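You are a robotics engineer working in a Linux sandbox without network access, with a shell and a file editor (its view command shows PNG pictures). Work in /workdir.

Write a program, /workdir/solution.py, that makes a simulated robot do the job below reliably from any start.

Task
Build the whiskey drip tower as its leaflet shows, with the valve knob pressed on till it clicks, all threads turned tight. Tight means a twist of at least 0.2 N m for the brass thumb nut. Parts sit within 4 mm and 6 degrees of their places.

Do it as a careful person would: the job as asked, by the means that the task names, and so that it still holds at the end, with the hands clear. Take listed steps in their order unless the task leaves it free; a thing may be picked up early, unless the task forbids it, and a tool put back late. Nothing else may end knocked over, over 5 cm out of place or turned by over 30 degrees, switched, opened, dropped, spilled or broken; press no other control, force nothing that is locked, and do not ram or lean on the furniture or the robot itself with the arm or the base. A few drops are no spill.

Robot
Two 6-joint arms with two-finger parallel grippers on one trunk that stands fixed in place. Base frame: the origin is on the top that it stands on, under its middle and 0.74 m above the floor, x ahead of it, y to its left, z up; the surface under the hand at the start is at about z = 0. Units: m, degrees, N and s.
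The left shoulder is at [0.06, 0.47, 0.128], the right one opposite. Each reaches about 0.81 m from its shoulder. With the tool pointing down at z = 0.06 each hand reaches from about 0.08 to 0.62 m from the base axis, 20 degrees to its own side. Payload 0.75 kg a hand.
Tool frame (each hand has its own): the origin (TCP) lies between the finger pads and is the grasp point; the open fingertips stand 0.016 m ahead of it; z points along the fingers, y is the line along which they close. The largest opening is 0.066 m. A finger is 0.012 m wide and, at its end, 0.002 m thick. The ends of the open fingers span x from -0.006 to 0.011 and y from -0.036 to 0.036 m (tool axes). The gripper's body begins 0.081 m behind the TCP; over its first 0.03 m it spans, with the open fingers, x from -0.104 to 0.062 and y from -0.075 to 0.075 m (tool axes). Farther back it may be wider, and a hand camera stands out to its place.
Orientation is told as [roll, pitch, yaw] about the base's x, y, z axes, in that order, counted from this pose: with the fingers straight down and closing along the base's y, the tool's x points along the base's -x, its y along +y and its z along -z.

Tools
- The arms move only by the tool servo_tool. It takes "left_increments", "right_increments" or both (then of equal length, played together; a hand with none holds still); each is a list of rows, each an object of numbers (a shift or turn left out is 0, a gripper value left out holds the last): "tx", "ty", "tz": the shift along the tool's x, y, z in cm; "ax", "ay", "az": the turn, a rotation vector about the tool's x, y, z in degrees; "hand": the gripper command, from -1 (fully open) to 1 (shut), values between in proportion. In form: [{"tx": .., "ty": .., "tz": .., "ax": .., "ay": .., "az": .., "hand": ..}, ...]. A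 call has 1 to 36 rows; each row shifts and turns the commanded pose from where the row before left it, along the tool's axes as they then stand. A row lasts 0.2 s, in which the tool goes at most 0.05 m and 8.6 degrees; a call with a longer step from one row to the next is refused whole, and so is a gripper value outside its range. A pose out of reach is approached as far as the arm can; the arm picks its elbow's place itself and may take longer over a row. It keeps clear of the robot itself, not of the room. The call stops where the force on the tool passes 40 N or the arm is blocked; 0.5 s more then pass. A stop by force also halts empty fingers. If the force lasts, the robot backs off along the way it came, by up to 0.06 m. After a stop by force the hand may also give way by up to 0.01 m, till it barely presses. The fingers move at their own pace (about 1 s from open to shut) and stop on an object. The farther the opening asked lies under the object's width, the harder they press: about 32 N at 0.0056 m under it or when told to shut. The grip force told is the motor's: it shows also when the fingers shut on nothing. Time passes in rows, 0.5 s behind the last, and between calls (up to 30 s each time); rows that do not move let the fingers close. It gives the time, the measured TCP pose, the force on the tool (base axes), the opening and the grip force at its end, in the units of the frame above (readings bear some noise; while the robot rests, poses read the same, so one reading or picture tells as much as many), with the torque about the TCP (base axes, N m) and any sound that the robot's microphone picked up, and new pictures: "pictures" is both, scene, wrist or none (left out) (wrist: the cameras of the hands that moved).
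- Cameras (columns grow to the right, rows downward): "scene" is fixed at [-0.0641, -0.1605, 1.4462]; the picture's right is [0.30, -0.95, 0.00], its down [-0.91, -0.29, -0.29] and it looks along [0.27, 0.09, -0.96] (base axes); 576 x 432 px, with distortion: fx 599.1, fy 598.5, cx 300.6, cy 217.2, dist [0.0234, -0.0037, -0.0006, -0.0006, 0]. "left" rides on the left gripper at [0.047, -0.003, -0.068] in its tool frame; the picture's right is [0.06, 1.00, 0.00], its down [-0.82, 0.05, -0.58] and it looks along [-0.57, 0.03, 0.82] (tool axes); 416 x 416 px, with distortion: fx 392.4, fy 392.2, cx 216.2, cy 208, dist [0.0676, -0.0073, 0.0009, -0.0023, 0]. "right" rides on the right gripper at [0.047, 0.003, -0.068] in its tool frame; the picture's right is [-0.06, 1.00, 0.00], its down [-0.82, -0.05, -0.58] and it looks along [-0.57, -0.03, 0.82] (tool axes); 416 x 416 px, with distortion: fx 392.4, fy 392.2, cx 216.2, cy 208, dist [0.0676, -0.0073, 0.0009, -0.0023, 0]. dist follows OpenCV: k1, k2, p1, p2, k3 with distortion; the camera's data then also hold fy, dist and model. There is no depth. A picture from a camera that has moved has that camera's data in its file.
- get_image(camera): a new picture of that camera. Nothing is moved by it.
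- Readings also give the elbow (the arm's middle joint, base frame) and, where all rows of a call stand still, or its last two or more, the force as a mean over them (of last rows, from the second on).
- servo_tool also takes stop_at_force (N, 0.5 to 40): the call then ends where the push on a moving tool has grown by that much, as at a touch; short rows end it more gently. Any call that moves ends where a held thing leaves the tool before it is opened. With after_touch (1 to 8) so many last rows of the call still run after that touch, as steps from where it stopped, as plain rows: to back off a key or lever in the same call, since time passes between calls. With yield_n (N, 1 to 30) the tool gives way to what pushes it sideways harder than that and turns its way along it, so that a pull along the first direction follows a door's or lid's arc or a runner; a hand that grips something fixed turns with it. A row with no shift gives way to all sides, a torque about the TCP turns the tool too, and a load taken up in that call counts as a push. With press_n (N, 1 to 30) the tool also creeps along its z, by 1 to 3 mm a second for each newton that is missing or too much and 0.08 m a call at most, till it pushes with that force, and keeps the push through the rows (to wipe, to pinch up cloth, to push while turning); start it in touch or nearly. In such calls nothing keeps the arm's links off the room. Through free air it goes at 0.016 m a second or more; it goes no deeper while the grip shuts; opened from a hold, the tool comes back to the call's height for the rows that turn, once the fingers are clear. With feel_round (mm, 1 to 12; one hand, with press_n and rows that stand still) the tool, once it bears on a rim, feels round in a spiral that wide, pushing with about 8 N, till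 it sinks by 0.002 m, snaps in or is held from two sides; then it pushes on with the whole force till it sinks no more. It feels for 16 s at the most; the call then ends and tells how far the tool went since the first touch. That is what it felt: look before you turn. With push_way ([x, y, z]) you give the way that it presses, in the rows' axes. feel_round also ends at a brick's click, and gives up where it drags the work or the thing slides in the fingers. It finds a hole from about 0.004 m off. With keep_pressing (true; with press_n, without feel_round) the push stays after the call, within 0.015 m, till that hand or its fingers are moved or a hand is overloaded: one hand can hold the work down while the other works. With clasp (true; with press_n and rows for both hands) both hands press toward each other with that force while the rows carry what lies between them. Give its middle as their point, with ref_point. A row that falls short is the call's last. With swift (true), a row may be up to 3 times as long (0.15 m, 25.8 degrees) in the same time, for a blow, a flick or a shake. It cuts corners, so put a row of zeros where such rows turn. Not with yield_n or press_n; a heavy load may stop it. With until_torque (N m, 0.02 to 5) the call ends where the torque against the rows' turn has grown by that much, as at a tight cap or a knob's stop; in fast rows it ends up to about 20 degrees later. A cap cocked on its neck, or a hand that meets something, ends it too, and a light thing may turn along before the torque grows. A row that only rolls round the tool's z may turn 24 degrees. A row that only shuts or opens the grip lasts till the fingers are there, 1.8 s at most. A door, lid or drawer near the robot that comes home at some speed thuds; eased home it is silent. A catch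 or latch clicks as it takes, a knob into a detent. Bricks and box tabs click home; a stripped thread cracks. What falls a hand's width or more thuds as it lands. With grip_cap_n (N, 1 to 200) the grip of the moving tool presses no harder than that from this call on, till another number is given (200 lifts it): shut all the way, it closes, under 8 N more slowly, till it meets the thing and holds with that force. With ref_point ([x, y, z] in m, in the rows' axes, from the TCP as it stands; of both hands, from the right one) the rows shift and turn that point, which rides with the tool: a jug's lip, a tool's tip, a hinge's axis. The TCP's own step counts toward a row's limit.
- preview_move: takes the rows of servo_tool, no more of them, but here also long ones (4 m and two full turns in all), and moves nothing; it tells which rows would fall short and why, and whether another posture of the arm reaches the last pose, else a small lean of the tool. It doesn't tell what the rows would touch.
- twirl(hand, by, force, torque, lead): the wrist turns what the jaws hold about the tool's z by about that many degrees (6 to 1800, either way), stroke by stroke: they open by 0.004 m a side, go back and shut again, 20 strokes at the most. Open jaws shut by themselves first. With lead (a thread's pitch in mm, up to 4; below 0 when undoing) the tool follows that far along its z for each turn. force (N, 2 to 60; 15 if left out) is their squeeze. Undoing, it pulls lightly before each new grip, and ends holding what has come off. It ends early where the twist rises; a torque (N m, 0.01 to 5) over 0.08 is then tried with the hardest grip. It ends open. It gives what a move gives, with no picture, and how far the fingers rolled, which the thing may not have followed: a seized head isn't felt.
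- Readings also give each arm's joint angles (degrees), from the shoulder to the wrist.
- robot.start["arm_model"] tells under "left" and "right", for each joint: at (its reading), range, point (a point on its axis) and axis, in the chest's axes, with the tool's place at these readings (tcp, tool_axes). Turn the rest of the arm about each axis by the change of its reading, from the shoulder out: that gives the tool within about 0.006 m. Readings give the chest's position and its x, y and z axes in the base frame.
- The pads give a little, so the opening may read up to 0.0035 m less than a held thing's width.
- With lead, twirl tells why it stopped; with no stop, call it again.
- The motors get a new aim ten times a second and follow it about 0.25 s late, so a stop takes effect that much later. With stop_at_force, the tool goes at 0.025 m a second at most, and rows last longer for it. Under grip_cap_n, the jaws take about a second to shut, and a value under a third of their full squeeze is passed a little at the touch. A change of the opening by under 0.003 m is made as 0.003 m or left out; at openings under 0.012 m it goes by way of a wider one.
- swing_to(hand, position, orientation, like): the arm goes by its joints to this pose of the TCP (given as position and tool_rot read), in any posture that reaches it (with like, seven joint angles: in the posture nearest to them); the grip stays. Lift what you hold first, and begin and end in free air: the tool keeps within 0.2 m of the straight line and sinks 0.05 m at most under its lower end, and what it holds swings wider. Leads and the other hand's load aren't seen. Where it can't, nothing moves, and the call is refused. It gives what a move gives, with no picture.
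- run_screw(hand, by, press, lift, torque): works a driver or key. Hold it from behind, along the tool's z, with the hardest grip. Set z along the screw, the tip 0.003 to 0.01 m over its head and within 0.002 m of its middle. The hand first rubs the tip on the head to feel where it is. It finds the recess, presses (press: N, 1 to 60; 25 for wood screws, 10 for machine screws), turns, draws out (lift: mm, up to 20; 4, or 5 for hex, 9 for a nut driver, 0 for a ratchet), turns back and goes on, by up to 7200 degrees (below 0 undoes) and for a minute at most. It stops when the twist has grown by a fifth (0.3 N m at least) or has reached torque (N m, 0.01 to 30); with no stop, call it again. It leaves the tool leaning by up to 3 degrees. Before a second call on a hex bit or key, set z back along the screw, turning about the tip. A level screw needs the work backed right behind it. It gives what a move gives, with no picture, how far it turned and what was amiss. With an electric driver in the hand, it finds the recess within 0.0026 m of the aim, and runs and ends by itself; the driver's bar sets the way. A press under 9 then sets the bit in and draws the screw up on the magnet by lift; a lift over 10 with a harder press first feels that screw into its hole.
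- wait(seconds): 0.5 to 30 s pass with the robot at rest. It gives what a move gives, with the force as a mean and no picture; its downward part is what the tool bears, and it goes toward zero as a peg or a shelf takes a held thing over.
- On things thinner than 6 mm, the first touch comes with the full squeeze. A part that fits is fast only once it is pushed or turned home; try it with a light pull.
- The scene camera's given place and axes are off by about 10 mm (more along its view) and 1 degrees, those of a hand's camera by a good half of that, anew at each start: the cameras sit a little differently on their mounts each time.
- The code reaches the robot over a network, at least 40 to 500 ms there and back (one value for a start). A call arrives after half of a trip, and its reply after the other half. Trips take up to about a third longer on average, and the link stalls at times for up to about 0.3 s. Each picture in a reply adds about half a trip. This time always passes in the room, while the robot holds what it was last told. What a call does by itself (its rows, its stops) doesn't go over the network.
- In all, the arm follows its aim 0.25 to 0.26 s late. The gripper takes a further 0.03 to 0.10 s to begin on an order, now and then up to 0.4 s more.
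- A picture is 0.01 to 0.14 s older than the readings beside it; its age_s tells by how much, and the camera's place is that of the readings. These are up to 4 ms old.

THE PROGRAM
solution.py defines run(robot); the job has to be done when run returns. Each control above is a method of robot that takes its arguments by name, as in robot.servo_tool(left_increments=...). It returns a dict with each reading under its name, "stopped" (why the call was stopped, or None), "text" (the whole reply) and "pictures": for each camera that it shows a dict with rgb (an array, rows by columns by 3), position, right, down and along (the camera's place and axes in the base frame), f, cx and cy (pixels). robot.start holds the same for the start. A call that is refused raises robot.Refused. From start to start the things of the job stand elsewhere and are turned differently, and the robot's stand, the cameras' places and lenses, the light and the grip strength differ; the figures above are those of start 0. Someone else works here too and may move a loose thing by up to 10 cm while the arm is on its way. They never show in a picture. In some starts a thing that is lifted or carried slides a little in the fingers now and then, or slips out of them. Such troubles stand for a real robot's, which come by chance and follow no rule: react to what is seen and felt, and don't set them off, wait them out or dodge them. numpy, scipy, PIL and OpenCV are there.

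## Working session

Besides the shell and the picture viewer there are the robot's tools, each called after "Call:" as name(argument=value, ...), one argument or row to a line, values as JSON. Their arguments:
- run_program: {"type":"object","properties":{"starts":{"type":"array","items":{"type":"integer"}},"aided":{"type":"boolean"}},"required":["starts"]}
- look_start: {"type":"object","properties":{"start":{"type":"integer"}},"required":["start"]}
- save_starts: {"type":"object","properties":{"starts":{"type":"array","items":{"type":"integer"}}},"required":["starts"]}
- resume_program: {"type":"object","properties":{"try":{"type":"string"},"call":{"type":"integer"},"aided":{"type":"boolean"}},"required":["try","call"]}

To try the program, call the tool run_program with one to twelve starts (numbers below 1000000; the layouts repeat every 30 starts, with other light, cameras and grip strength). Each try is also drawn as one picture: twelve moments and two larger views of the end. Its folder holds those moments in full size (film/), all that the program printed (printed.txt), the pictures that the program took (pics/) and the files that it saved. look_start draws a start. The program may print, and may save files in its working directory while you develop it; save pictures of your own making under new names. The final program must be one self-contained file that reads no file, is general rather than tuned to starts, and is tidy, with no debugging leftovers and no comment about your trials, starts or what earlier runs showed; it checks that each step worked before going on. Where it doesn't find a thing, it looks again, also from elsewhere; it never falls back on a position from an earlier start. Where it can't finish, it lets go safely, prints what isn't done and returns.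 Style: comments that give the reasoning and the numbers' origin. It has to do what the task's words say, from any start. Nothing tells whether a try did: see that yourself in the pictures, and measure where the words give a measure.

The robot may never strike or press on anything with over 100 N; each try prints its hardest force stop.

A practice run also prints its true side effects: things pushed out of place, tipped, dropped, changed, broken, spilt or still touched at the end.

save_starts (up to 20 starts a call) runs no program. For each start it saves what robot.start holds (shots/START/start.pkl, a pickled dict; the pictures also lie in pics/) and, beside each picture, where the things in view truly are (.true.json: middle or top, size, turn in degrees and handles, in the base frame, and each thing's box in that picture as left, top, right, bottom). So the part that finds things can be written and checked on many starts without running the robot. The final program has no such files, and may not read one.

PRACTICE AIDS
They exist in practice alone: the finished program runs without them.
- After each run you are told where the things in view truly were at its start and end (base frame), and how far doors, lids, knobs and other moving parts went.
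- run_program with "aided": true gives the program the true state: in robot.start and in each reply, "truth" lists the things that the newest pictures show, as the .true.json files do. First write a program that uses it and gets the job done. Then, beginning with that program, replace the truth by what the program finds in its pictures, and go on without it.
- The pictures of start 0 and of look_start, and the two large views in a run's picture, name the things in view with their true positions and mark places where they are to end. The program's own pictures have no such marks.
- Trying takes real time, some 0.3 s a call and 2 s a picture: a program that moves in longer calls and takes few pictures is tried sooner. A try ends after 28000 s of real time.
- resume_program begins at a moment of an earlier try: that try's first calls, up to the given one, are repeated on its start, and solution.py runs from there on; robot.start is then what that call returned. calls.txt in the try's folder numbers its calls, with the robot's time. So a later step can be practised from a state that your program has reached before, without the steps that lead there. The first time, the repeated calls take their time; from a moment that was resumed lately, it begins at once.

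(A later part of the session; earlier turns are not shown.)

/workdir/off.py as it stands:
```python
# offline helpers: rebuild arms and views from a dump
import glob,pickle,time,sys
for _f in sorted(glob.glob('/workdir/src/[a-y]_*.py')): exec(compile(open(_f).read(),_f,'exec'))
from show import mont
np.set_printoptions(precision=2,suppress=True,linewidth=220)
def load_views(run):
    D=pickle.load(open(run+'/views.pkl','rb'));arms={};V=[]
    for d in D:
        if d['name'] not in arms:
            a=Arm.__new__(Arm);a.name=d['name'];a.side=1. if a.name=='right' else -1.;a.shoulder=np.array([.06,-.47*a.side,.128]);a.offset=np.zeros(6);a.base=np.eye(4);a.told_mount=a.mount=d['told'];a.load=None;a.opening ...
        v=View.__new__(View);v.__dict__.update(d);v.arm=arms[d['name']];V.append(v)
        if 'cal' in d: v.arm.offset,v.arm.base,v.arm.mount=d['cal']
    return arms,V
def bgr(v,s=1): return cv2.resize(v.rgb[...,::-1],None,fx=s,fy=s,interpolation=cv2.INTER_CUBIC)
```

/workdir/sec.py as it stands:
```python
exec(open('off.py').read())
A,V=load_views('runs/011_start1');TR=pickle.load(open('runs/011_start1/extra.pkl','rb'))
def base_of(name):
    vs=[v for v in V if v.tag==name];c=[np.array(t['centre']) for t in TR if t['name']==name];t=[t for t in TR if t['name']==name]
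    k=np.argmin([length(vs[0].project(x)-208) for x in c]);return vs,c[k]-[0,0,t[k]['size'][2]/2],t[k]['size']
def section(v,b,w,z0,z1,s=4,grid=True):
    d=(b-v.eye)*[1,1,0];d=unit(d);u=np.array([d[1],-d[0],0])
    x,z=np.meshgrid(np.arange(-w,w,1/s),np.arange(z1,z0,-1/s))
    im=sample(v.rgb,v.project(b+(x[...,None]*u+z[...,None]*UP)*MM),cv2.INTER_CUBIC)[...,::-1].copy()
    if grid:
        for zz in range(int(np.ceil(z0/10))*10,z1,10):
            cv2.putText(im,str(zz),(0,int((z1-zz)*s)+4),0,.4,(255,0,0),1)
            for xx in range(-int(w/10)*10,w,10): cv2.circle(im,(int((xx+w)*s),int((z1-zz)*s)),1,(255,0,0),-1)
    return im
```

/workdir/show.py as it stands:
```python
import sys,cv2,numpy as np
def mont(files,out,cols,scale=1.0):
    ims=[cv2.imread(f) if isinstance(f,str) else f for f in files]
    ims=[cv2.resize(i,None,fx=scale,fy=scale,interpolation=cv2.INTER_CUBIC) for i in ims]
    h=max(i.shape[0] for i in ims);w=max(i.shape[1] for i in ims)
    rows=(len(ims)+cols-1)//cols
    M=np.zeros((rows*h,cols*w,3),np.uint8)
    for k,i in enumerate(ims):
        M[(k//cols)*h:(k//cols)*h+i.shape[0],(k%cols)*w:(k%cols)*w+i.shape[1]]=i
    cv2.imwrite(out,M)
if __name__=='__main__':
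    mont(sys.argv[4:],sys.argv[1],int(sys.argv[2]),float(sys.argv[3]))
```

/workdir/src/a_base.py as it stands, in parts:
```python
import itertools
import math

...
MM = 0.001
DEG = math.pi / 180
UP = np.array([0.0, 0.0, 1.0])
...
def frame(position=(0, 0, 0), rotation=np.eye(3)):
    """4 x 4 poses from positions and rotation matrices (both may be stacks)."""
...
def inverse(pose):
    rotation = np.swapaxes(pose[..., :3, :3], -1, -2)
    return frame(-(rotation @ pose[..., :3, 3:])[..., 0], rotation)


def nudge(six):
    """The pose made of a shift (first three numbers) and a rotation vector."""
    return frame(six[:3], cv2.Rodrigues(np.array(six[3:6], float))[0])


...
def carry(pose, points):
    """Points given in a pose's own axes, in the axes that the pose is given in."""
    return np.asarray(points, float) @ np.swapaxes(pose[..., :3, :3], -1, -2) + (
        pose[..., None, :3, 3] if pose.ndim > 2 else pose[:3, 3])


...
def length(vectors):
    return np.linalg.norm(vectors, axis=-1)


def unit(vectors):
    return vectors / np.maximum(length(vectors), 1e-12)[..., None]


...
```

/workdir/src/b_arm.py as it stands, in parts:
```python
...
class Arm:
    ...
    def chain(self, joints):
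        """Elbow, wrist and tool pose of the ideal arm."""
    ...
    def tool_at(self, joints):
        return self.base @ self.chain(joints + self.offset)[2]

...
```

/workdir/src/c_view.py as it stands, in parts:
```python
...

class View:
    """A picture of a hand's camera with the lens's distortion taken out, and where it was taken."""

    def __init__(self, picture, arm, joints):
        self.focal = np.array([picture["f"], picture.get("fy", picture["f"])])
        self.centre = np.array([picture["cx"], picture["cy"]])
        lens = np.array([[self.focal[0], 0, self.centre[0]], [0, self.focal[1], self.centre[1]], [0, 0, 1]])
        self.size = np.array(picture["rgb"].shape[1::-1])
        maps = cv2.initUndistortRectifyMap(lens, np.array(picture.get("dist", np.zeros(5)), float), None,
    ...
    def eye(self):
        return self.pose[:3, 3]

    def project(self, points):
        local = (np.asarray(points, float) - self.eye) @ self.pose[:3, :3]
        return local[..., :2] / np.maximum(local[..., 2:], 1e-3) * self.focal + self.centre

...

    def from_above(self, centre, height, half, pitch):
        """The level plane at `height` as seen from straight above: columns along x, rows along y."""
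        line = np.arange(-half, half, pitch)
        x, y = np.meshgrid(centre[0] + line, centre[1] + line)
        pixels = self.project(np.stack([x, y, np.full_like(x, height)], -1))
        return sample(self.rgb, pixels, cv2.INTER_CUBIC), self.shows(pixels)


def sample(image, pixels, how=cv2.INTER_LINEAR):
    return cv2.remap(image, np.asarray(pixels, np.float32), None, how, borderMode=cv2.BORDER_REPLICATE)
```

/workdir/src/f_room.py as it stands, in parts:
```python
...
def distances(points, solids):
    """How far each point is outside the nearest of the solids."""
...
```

View /workdir/v/a.png

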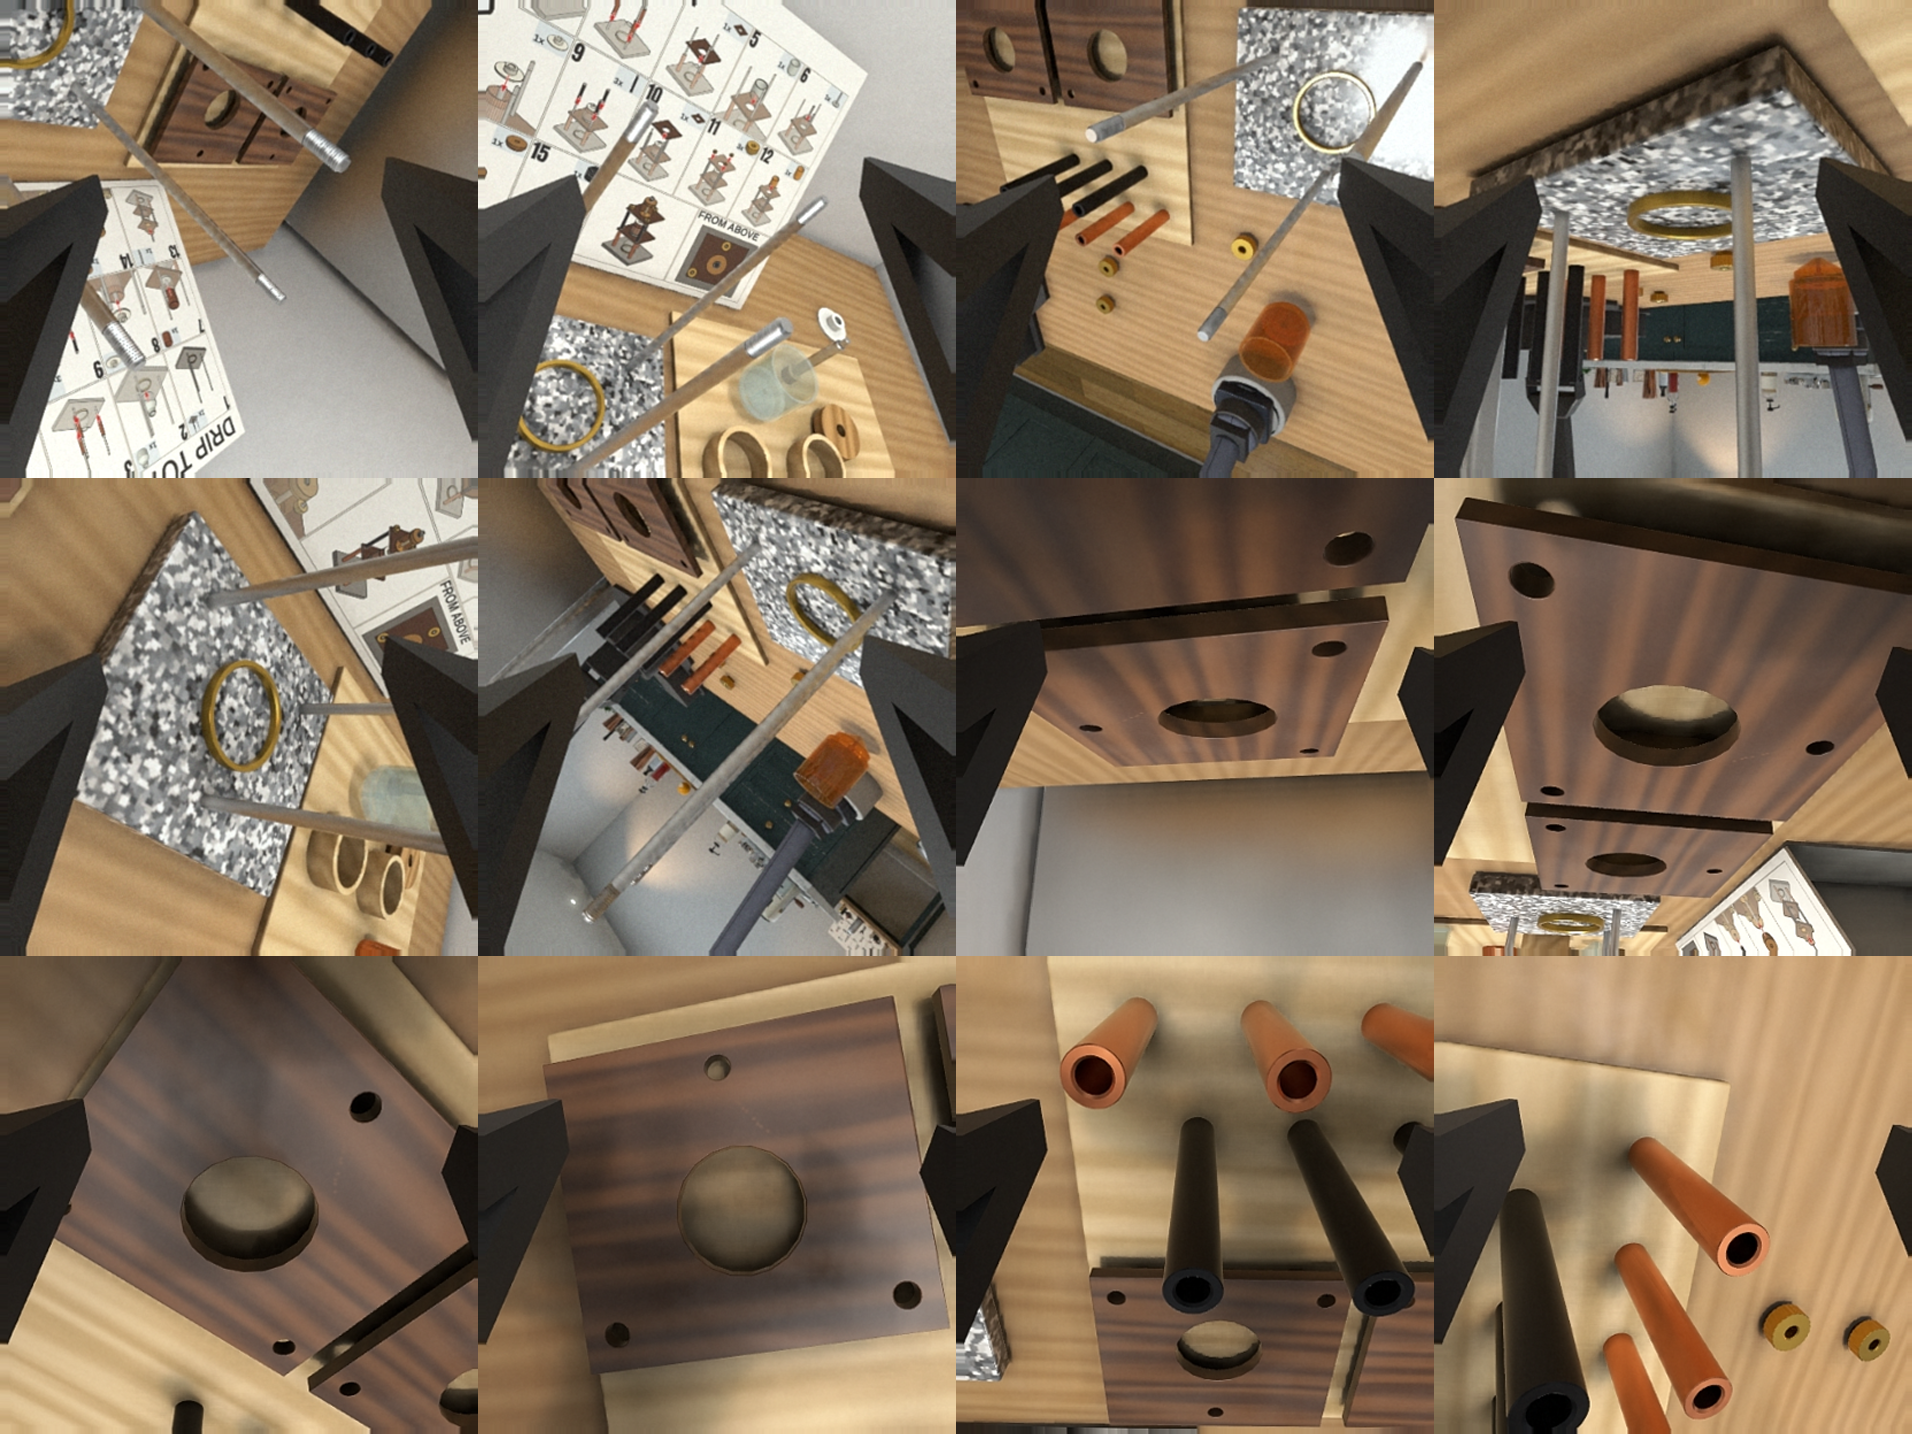

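```bash
cd /workdir && python3 - <<'E'
from show import mont
mont([f'shots/{s}/pics/000_right.png' for s in range(40)],'v/a.png',10,.46)
E
```

```text
(no output)
```

View /workdir/v/a.png

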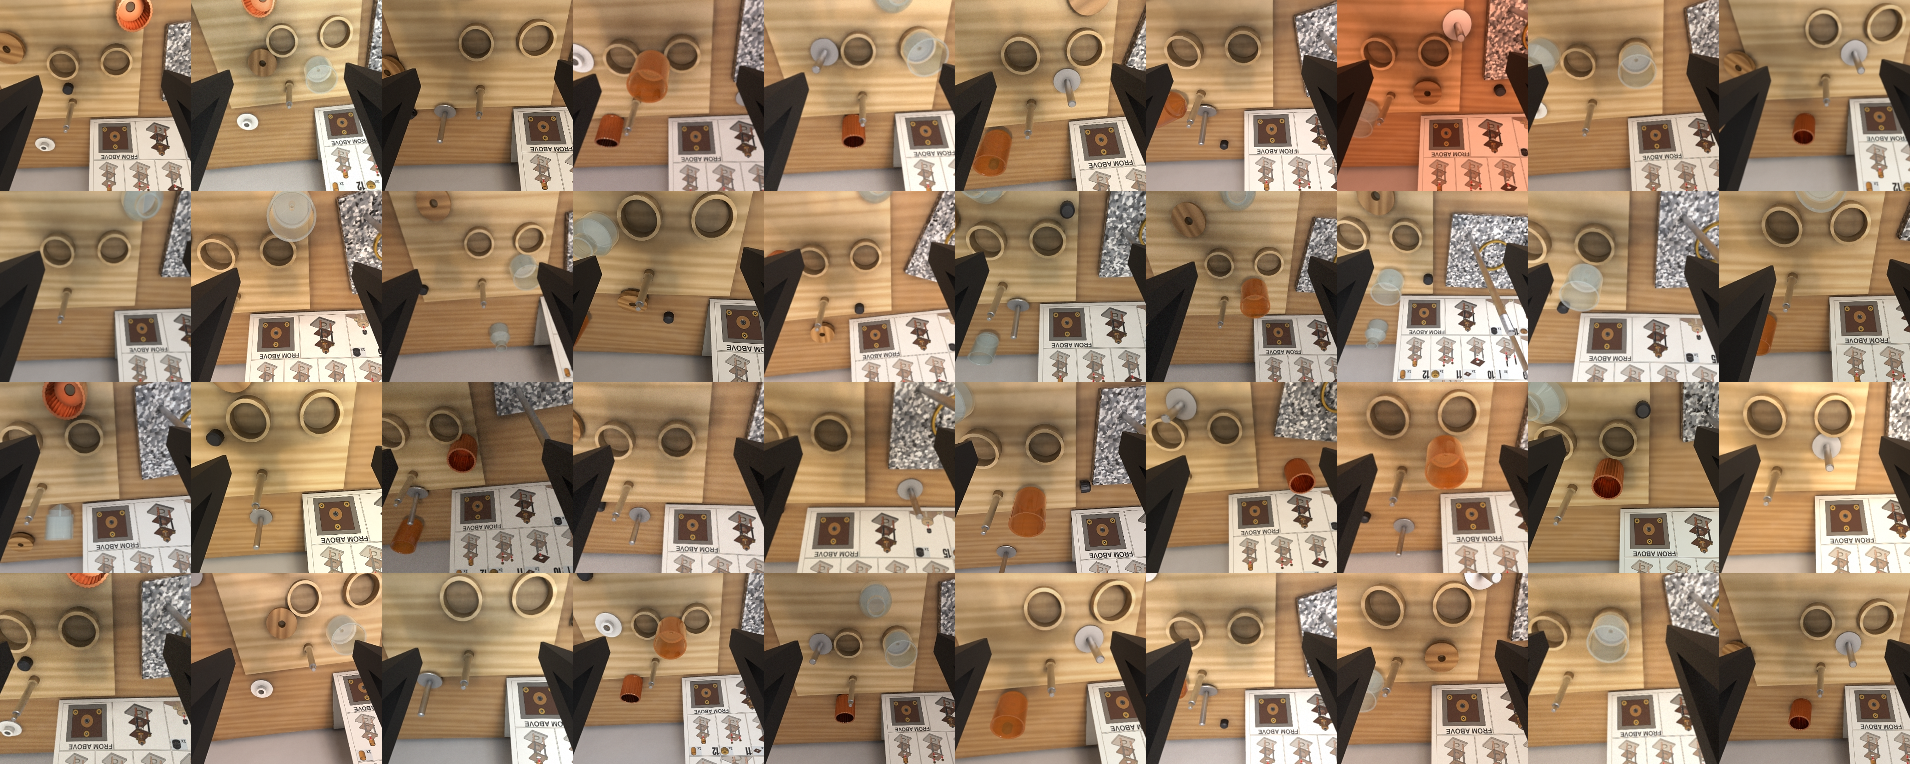

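```bash
cd /workdir && cat > src/g_shape.py <<'E'


# ---------------------------------------------------------------- the shapes of the parts

class Shape:
    """A part's form in its own axes (origin in the middle of its underside), given in millimetres.

    `turned` lists (x, y, outline) of round pieces; an outline is a closed loop of (radius, height) that
    runs outward along the underside, up the outside and back. `plate` is (low corner, high corner) of a
    flat piece, and `bores` lists (x, y, radius) of the holes through it.
    """

    GRAIN = 0.25 * MM

    def __init__(self, name, outline=None, turned=(), plate=None, bores=(), glassy=False):
        self.name, self.glassy = name, glassy
        self.turned = [(np.array([x, y, 0]) * MM, np.array(loop, float) * MM)
                       for x, y, loop in ([(0, 0, outline)] if outline else turned)]
        self.plate = None if plate is None else np.array(plate, float) * MM
        self.bores = np.array(bores, float).reshape(-1, 3) * MM
        self.round = plate is None
        self.height = max([loop[:, 1].max() for _, loop in self.turned] + ([] if self.round else [self.plate[1, 2]]))
        self.radius = self.turned[0][1][:, 0].max() if self.round else length(self.plate[1, :2])
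        self.middle = np.array([0, 0, self.height / 2])
        self.sections = []
        for _, loop in self.turned:
            section = np.zeros((loop.max(0) / self.GRAIN + 3).astype(int)[::-1], np.uint8)
            self.sections.append(cv2.fillPoly(section, [np.round(loop / self.GRAIN).astype(np.int32)], 1) > 0)
        self.creases = self.find_creases()

    def find_creases(self):
        """Points, directions and outward normals along all sharp edges."""
        found = []

        def circle(centre, radius, height, outward):
            angle = np.linspace(0, 2 * math.pi, int(np.clip(radius / (0.5 * MM), 14, 48)), endpoint=False)
            ray = np.c_[np.cos(angle), np.sin(angle), 0 * angle]
            found.append((centre + radius * ray + height * UP, np.cross(UP, ray), outward[0] * ray + outward[1] * UP))

        for centre, loop in self.turned:
            ways = unit(np.roll(loop, -1, 0) - loop)
            for (radius, height), way in zip(loop, unit(ways + np.roll(ways, 1, 0))):
                if radius > 0:
                    circle(centre, radius, height, (way[1], -way[0]))
        if not self.round:
            for level, side in zip(self.plate[:, 2], (-0.7, 0.7)):
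                for x, y, radius in self.bores:
                    circle(np.array([x, y, 0]), radius, level, (-0.7, side))
                corners = np.array([(self.plate[i, 0], self.plate[j, 1], level)
                                    for i, j in ((0, 0), (1, 0), (1, 1), (0, 1))])
                for start, end in zip(corners, np.roll(corners, -1, 0)):
                    way = np.tile(unit(end - start), (24, 1))
                    found.append((np.linspace(start, end, 26)[1:-1], way, 0.7 * np.cross(way, UP) + side * UP))
        return [np.vstack(column) for column in zip(*found)]

    def contains(self, points):
        inside = np.zeros(points.shape[:-1], bool)
        for (centre, _), section in zip(self.turned, self.sections):
            radius = np.hypot(points[..., 0] - centre[0], points[..., 1] - centre[1])
            inside |= section[np.clip(np.round(points[..., 2] / self.GRAIN), -1, section.shape[0] - 1).astype(int),
                              np.minimum(np.round(radius / self.GRAIN), section.shape[1] - 1).astype(int)]
        if not self.round:
            solid = ((points > self.plate[0]) & (points < self.plate[1])).all(-1)
            for x, y, radius in self.bores:
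                solid &= np.hypot(points[..., 0] - x, points[..., 1] - y) > radius
            inside |= solid
        return inside

    def edges(self, eye):
        """Points and directions of the creases and outlines seen from `eye`, and which are seen directly."""
        found = [self.creases]
        for centre, loop in self.turned:
            to_eye = eye - centre
            for start, end in zip(loop, np.roll(loop, -1, 0)):
                run = end - start
                if run[1] < 2.5 * MM:
                    continue
                # A wall's outline lies where its normal is square to the line of sight.
                cosine = (start[0] + run[0] / run[1] * (to_eye[2] - start[1])) / (length(to_eye[:2]) + 1e-9)
                if abs(cosine) > 0.98:
                    continue
                count = int(np.clip(length(run) / (3.5 * MM), 2, 20))
                along = start + (np.arange(count)[:, None] + 0.5) / count * run
                for angle in math.atan2(to_eye[1], to_eye[0]) + np.array([-1, 1]) * math.acos(cosine):
                    ray = np.array([math.cos(angle), math.sin(angle), 0])
                    way = np.tile(unit(run[0] * ray + run[1] * UP), (count, 1))
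                    found.append((centre + along[:, :1] * ray + along[:, 1:] * UP, way, np.tile(ray, (count, 1))))
        points, ways, outward = (np.vstack(column) for column in zip(*found))
        steps = np.arange(0.5, min(2 * self.radius + self.height, 0.09) / MM, 1.8)[:, None, None] * MM
        direct = ~self.contains(points + 0.6 * MM * outward + steps * unit(eye - points)).any(0)
        shown = direct | self.glassy
        return points[shown], ways[shown], direct[shown]
E
cat > src/i_fit.py <<'E'


# ---------------------------------------------------------------- fitting a shape to pictures

def edge_profiles(shape, pose, view, reach, hiding):
    """For each edge point in a view: the contrast across it out to `reach` pixels, and how it moves with the pose."""
    points, ways, direct = shape.edges(carry(inverse(pose), view.eye))
    points, ways = carry(pose, points), ways @ pose[:3, :3].T
    pixels = view.project(points)
    keep = view.clear_at(pixels) & ((points - view.eye) @ view.pose[:3, 2] > 0.03)
    if hiding and keep.any():
        sight = unit(view.eye - points[keep])
        keep[keep] = (distances(points[keep] + np.arange(2, 130, 4)[:, None, None] * MM * sight, hiding) > 0).all(0)
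    points, ways, direct, pixels = points[keep], ways[keep], direct[keep], pixels[keep]
    if len(points) < 6:
        return None
    along = unit(view.project(points + MM * ways) - pixels)
    across = along[:, ::-1] * (1, -1)
    slope = np.stack([((view.project(points + 1e-4 * axis) - pixels) * across).sum(-1) / 1e-4
                      for axis in np.eye(3)], -1)
    slope = np.c_[slope, np.cross(points - carry(pose, shape.middle), slope)]
    grid = pixels[:, None] + across[:, None] * np.arange(-reach - 0.5, reach + 1, 0.5)[:, None]
    strip = sum(sample(view.soft, grid + step * along[:, None]) for step in (-1.5, 0, 1.5)) / 3
    return length(strip[:, 2:] - strip[:, :-2]), slope, np.where(direct, 1.0, 0.4), pixels


def fit(shape, pose, views, spread, hiding=(), blur=(3.0, 1.5, 0.8)):
    """Moves a shape until its edges lie on those in the pictures.

    `spread` tells how far its middle may be off along the base's axes, and its turn about them.
    Gives the pose, and from 0 to 1 how much of the edges was found there.
    """
    spread = np.maximum(spread, 1e-6)
    moved = np.zeros(6)
    for width in blur:
        reach = int(2.5 * width + 2)
        found = [edge_profiles(shape, pose, view, reach, hiding) for view in views]
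        found = [each for each in found if each]
        if not found:
            return pose, 0.0
        contrast, slope, weight, _ = (np.concatenate(column) for column in zip(*found))
        offsets = np.arange(-reach, reach + 0.1, 0.5)
        # Each point shares one vote among the edges near it; a flat strip casts next to none.
        votes = contrast ** 2 / ((contrast ** 2).sum(1, keepdims=True) + 2 * EDGE_FLOOR ** 2 * reach ** 0.5)
        step = np.zeros(6)
        for _ in range(6):
            miss = offsets - (slope @ step)[:, None]
            share = votes * np.exp(-0.5 * (miss / width) ** 2)
            trust = weight / (share.sum(1) + 0.1) / (4 * width ** 2)
            matrix = (slope.T * (trust * share.sum(1))) @ slope + np.diag(spread ** -2.0)
            step += 1.5 * np.linalg.solve(matrix, slope.T @ (trust * (share * miss).sum(1))
                                          - (moved + step) / spread ** 2)
        moved += step
        middle = carry(pose, shape.middle)
        pose = frame(middle) @ nudge(step) @ frame(-middle) @ pose
    on_edge = np.where(abs(offsets - (slope @ step)[:, None]) <= 1, contrast, 0).max(1)
    sharp = np.clip(on_edge / EDGE_FLOOR - 0.5, 0, 1) * (on_edge / (contrast.max(1) + 1e-6)) ** 2
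    return pose, float(weight @ sharp / (weight.sum() + 10))


EDGE_FLOOR = 0.05   # change of log colour over a pixel; grain and wood texture stay about at this
E
python3 - <<'E'
p='/workdir/src/c_view.py';s=open(p).read()
s=s.replace('''    def from_above''','''    @functools.cached_property
    def soft(self):
        """Log colours, in which an edge is as strong in shade as in light."""
        return cv2.GaussianBlur(np.log(self.rgb.astype(np.float32) + 20), (0, 0), 0.7)

    @functools.cached_property
    def unhidden(self):
        """Where the hand's own fingers are not in the picture."""
        mask = np.ones(self.size[::-1], np.uint8)
        mask[:4] = mask[-4:] = mask[:, :4] = mask[:, -4:] = 0
        for side in (1, -1):
            corners = (FINGER_CORNERS + (0, self.opening / 2, 0)) * (1, side, 1)
            pixels = self.project(carry(self.pose @ inverse(self.arm.mount), corners))
            outline = cv2.convexHull(np.round(np.clip(pixels, -4000, 4000)).astype(np.int32))
            cv2.polylines(cv2.fillConvexPoly(mask, outline, 0), [outline], True, 0, 15)
        return mask > 0

    def clear_at(self, pixels):
        column, row = np.moveaxis(np.clip(np.round(pixels), 0, self.size - 1).astype(int), -1, 0)
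        return self.unhidden[row, column]

    def from_above''')
s=s.replace('''class View:''','''# The corners of a finger (tool axes; y counts from its pad).
FINGER_CORNERS = np.array([(side * x, y, z) for side in (-1, 1) for x, y, z in (
    (6, 0, 17), (6, 3, 17), (12, 0, 0), (12, 9, 0), (17, 3, -20), (17, 19, -20), (24, 6, -45), (24, 27, -45))]) * MM


class View:''')
open(p,'w').write(s)
p='/workdir/src/a_base.py';s=open(p).read()
s=s.replace("import itertools\n","import functools\nimport itertools\n")
open(p,'w').write(s)
E
cat > src/h_parts.py <<'E'


def tube(bore, outer, height, bevel):
    return [(bore + bevel, 0), (outer, 0), (outer, height), (bore + bevel, height), (bore, height - bevel), (bore, bevel)]


ROD_PLACES = [(0, 60), (-52, -30), (52, -30)]
FOOT = Shape("tower foot", plate=((-90, -80, 0), (90, 80, 16)), turned=[(0, 0, [(29.5, 16), (33, 16), (33, 22), (29.5, 22)])]
             + [(x, y, [(0, 16), (4, 16), (4, 228), (4, 249), (3, 250), (0, 250)]) for x, y in ROD_PLACES])
DECK = Shape("walnut tower deck", plate=((-68, -54, 0), (68, 69, 8)),
             bores=[(0, 0, 24.5)] + [(x, y, 5) for x, y in ROD_PLACES])
FLASK = Shape("catch flask", [(0, 0), (28, 0), (28, 36), (17, 52), (17, 68), (14, 68), (14, 52), (25, 36), (25, 3), (0, 3)], glassy=True)
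JAR = Shape("clear spice jar", [(3, 0), (23, 0), (23, 10), (29, 10), (29, 70), (26, 70), (26, 14), (3, 14)], glassy=True)
TANK = Shape("amber whiskey tank", [(3, 0), (23, 0), (23, 10), (29, 10), (29, 82), (26, 82), (26, 14), (3, 14)], glassy=True)
FILTER = Shape("stem filter", [(0, 0), (25, 0), (25, 4), (6, 4), (6, 76.5), (4.5, 78), (0, 78)])
BASKET = Shape("spice basket", [(7, 0), (25, 0), (25, 56), (21.5, 56), (21.5, 4), (7, 4)])
SPREADER = Shape("drip spreader", [(7, 0), (27, 0), (27, 4), (12, 4), (12, 16), (7, 16)])
VALVE = Shape("valve rod", [(0, 0), (3, 0), (3, 9), (6, 9), (6, 80), (5, 81), (3.5, 81), (3.5, 90), (2.5, 91), (0, 91)])
LID = Shape("tank lid", [(7, 0), (25, 0), (25, 7), (29, 7), (29, 19), (7, 19)])
SHORT = Shape("short copper spacer", tube(4.7, 8, 88, 1))
LONG = Shape("long black spacer", tube(4.7, 8, 108, 1))
NUT = Shape("brass thumb nut", [(4, 0), (13, 0), (13, 15), (4, 15)])
KNOB = Shape("black valve knob", [(4, 0), (10, 0), (10, 14), (8, 16), (0, 16), (0, 10), (4, 10)])
E
cat >> off.py <<'E'
def overlay(v,shape,pose,s=3,h=None,col=(0,255,0),im=None):
    p,_,d=shape.edges(carry(inverse(pose),v.eye));uv=v.project(carry(pose,p))
    im=bgr(v,s) if im is None else im
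    for (x,y),k,c in zip(uv,d,v.clear_at(uv)):
        if c: cv2.circle(im,(int((x+.5)*s),int((y+.5)*s)),1,col if k else (255,0,255),-1)
    if h is None: return im
    c=(v.project(carry(pose,shape.middle))+.5)*s
    return cv2.getRectSubPix(im,(h,h),tuple(map(float,c)))
E
python3 - <<'E'
exec(open('sec.py').read())
ims=[]
for sh in (JAR,TANK,FILTER,BASKET,SPREADER,LID,VALVE,SHORT,LONG):
    vs,b,sz=base_of(sh.name);P0=frame(b)
    t=time.time();P,sc=fit(sh,P0,vs,np.array([.01]*3+[.002,.002,0]),blur=(10,6,3,1.5,.8));t=time.time()-t
    out=[]
    for v in vs:
        Pv,s1=fit(sh,P,[v],np.array([.004]*3+[0,0,0]),blur=(8,5,3,1.5,.8))
        d=(Pv[:3,3]-P0[:3,3])@v.pose[:3,:3]*1000;out.append('(%.1f %.1f %.1f|%.2f)'%(*d,s1))
        if sh in(JAR,TANK,SPREADER,LID):ims.append(overlay(v,sh,Pv,2,380))
    print(sh.name[-8:],b,(P[:3,3]-b)*1000,'%.2f %.2fs'%(sc,t),*out)
mont(ims,'v/a.png',5)
E
```

```text
pice jar [ 0.4  -0.26  0.01] [-5.85 -3.08 -2.44] 0.31 0.18s (-3.2 -3.7 -1.1|0.41) (-1.6 2.4 9.2|0.35) (-2.7 4.7 6.2|0.41) (-5.4 5.0 3.5|0.39) (-2.8 -3.2 -3.5|0.28)
key tank [ 0.13 -0.03  0.  ] [-2.96  0.54 -2.69] 0.41 0.13s (-2.2 -0.2 7.9|0.50) (3.0 -2.2 3.5|0.48) (-2.4 -2.7 4.3|0.51) (-1.8 -3.0 4.3|0.53) (-2.6 -2.3 5.5|0.52)
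m filter [ 0.27 -0.51  0.  ] [-8.92 -1.32 -2.41] 0.68 0.09s (3.5 -2.7 9.6|0.76) (-6.9 -5.4 -2.2|0.59) (-6.9 -5.8 4.7|0.78) (3.2 -8.6 8.2|0.89) (-7.0 -5.5 1.3|0.68)
e basket [ 0.26 -0.34  0.01] [-7.21 -1.93 -3.12] 0.65 0.09s (-4.3 -4.2 -1.6|0.71) (-3.4 1.9 10.6|0.76) (-0.0 6.1 8.2|0.84) (-5.3 5.7 5.5|0.79) (0.5 -7.0 -0.3|0.84)
spreader [ 0.53 -0.44  0.  ] [-7.75 -4.91 -2.15] 0.73 0.08s (-2.1 -5.1 -5.0|0.84) (6.2 1.2 7.0|0.75) (4.6 7.0 8.1|0.76) (8.1 4.3 5.2|0.89) (8.7 0.7 6.3|0.65)
tank lid [ 0.37 -0.36  0.01] [-7.28 -2.74 -2.86] 0.60 0.08s (6.8 -4.0 -0.1|0.78) (7.1 0.0 8.0|0.81) (0.2 7.8 6.8|0.72) (5.0 6.6 6.0|0.74) (-7.0 -4.5 2.9|0.67)
alve rod [ 0.43 -0.32  0.01] [-6.79 -3.65 -3.11] 0.64 0.09s (2.8 2.1 8.2|0.63) (4.4 -5.9 -5.9|0.67) (-7.2 -4.1 -1.1|0.51) (-7.1 -1.3 5.1|0.69) (-5.9 -3.0 8.8|0.71)
r spacer [0.23 0.12 0.01] [-1.04 -1.27 -2.49] 0.66 0.06s (-2.3 0.1 4.2|0.83) (0.7 -1.9 5.0|0.74) (1.0 -1.7 5.8|0.85) (0.7 -1.6 9.7|0.58) (-0.1 -1.8 4.4|0.74)
k spacer [0.28 0.15 0.01] [-0.49 -1.97 -2.8 ] 0.67 0.06s (0.6 -3.0 4.1|0.86) (0.1 -1.2 5.9|0.75) (-1.9 -1.1 5.6|0.82) (-1.9 -1.5 5.7|0.66) (-2.1 -0.6 3.7|0.74)
```

View /workdir/v/a.png

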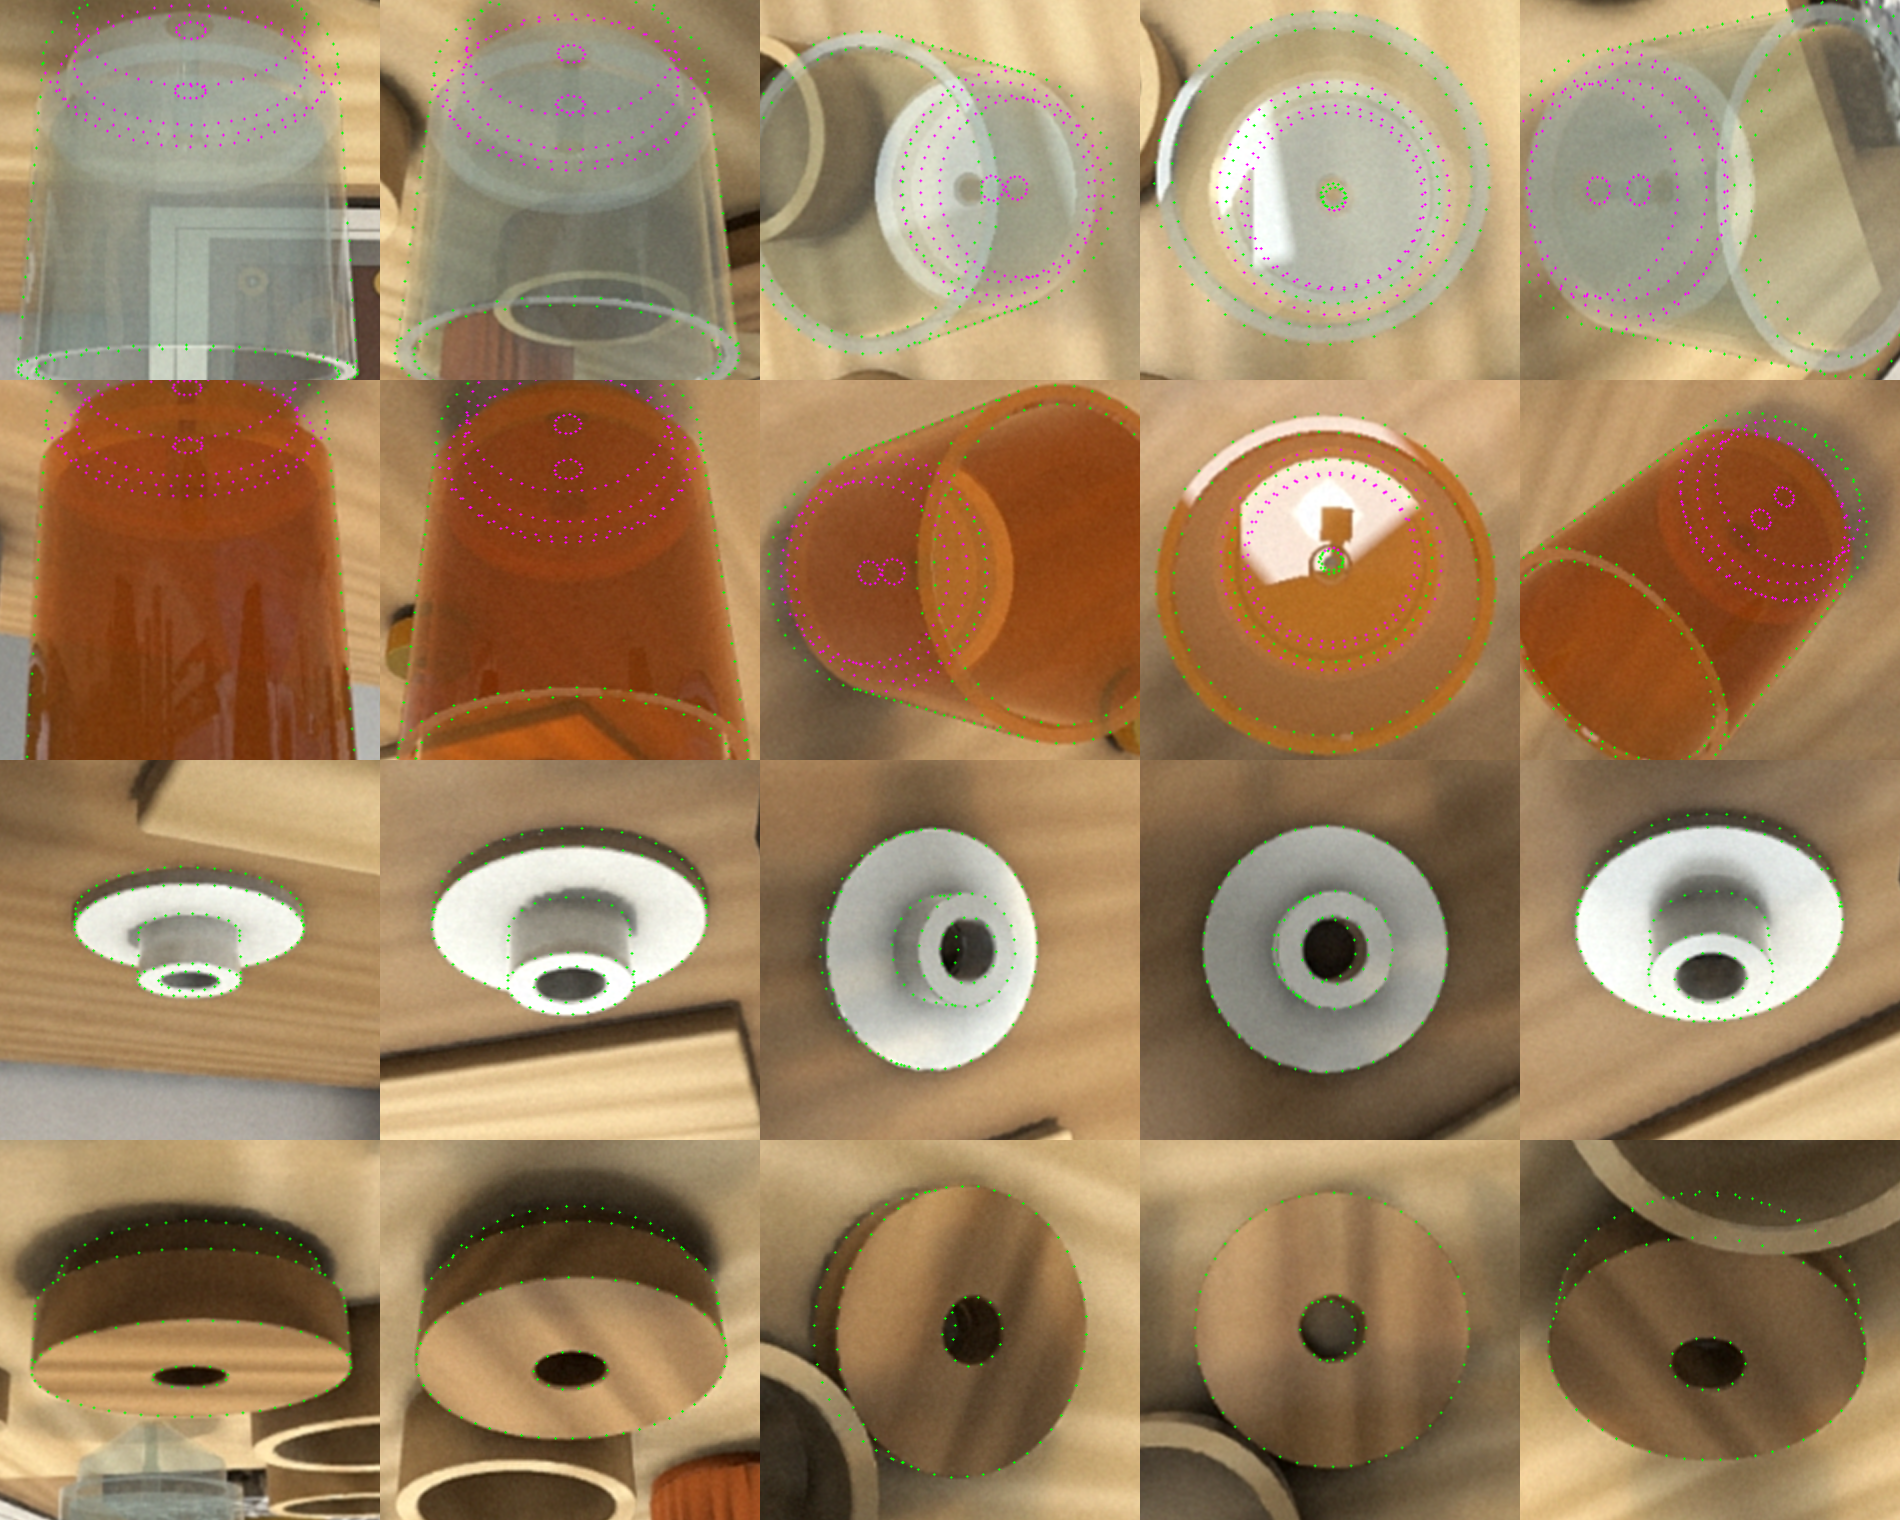

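```bash
cd /workdir && cat > t2.py <<'E'
exec(open('sec.py').read())
M=[]
for n,sh in enumerate((JAR,TANK,FILTER,BASKET,SPREADER,LID,VALVE,SHORT,LONG)):
    vs,b,sz=base_of(sh.name);P0=frame(b)
    P,sc=fit(sh,P0,vs,np.array([.01]*3+[.002,.002,0]),blur=(10,6,3,1.5,.8))
    for v in vs:
        Pv,s1=fit(sh,P,[v],np.array([.004]*3+[0,0,0]),blur=(8,5,3,1.5,.8))
        top=np.array([0,0,sh.height*(1 if sh.glassy else .5)])
        M.append((v,n,b+top,carry(inverse(v.pose),carry(Pv,top))))
for name,a in A.items():
    m=[x for x in M if x[0].arm is a];J=np.array([x[0].joints for x in m]);N=np.array([x[1] for x in m]);W=np.array([x[2] for x in m]);C=np.array([x[3] for x in m])
    def grav(J):
        el,wr,T=a.chain(J);com=T[:,:3,3]-.1*T[:,:3,2];out=[]
        for j in range(6):
            d=np.zeros(6);d[j]=1e-4;e2,w2,T2=a.chain(J+d)
            out.append(-((T2[:,2,3]-.1*T2[:,2,2]-com[:,2])*1.0+(w2-wr)[:,2]*.6+(e2-el)[:,2]*.8)/1e-4*9.81)
        return np.array(out).T
    G=grav(J)
    for mode in (0,1,2):
        def res(x,full=False):
            a.offset=x[:6]*2*DEG;a.mount=a.told_mount@nudge(np.r_[x[6:9]*.008,x[9:12]*.8*DEG]);a.base=frame(a.shoulder)@nudge(np.r_[x[12:15]*.001,x[15:18]*.3*DEG])@frame(-a.shoulder)
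            Jq=J+(mode==1)*G*x[18:24]*.5*DEG+(mode==2)*np.tanh(G/.1)*x[18:24]*.5*DEG
            P=a.tool_at(Jq)@a.mount;w=W+x[24:].reshape(-1,3)[N]*.0003
            r=(np.einsum('nji,nj->ni',P[:,:3,:3],w-P[:,:3,3])-C)*1000
            return r if full else np.r_[(r/[.3,.3,1.5]).ravel(),x]
        x=optimize.least_squares(res,np.zeros(24+27),loss='soft_l1').x;r=res(x,True)
        print(name,mode,'rms',r.std(0),'max',abs(r).max(0),'off',a.offset/DEG,'mount',x[6:9]*8,x[9:12]*.8,'base',x[12:15],x[15:18]*.3,'flex',x[18:24]*.5)
E
python3 t2.py
```

```text
left 0 rms [0.12 0.15 1.45] max [0.23 0.25 4.45] off [-0.16 -0.37  0.3   1.47 -1.19  1.26] mount [-6.17 -2.6  11.01] [ 0.   0.1 -0.1] base [-1.32  1.09 -0.01] [0.02 0.17 0.  ] flex [ 0.  0.  0. -0. -0.  0.]
left 1 rms [0.11 0.1  1.54] max [0.21 0.22 4.64] off [-0.14 -0.23  0.13  1.48 -1.23  1.3 ] mount [-6.06 -2.38 10.84] [ 0.04  0.12 -0.09] base [-1.12  1.07 -0.  ] [0.01 0.2  0.  ] flex [ 0.   -0.01  0.04  0.12 -0.14 -0.  ]
left 2 rms [0.12 0.12 1.46] max [0.28 0.22 4.44] off [-0.14 -0.44  0.32  1.46 -1.17  1.03] mount [-5.96 -2.11 11.15] [ 0.21  0.11 -0.05] base [-1.09  0.82 -0.06] [0.03 0.22 0.  ] flex [ 0.   -0.03  0.02  0.09  0.02 -0.  ]
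right 0 rms [0.42 0.25 1.6 ] max [1.94 0.74 4.78] off [-1.1   0.18  0.07  3.05  2.45  3.01] mount [  2.44  -1.94 -12.97] [-0.17 -0.16  0.19] base [ 8.29 -1.56  0.03] [ 0.14 -0.29 -0.02] flex [-0. -0.  0. -0.  0. -0.]
right 1 rms [0.42 0.24 1.61] max [1.9  0.73 4.92] off [-1.09  0.13  0.09  3.06  2.46  3.11] mount [  2.57  -1.74 -12.85] [-0.06 -0.18  0.18] base [ 8.39 -1.6   0.15] [ 0.13 -0.29 -0.02] flex [ 0.    0.   -0.    0.14  0.05  0.  ]
right 2 rms [0.42 0.25 1.6 ] max [1.93 0.74 4.78] off [-1.09  0.17  0.07  3.05  2.44  3.03] mount [  2.47  -1.91 -12.88] [-0.14 -0.17  0.19] base [ 8.32 -1.59  0.15] [ 0.14 -0.3  -0.02] flex [ 0.    0.01  0.    0.02  0.01 -0.  ]
```

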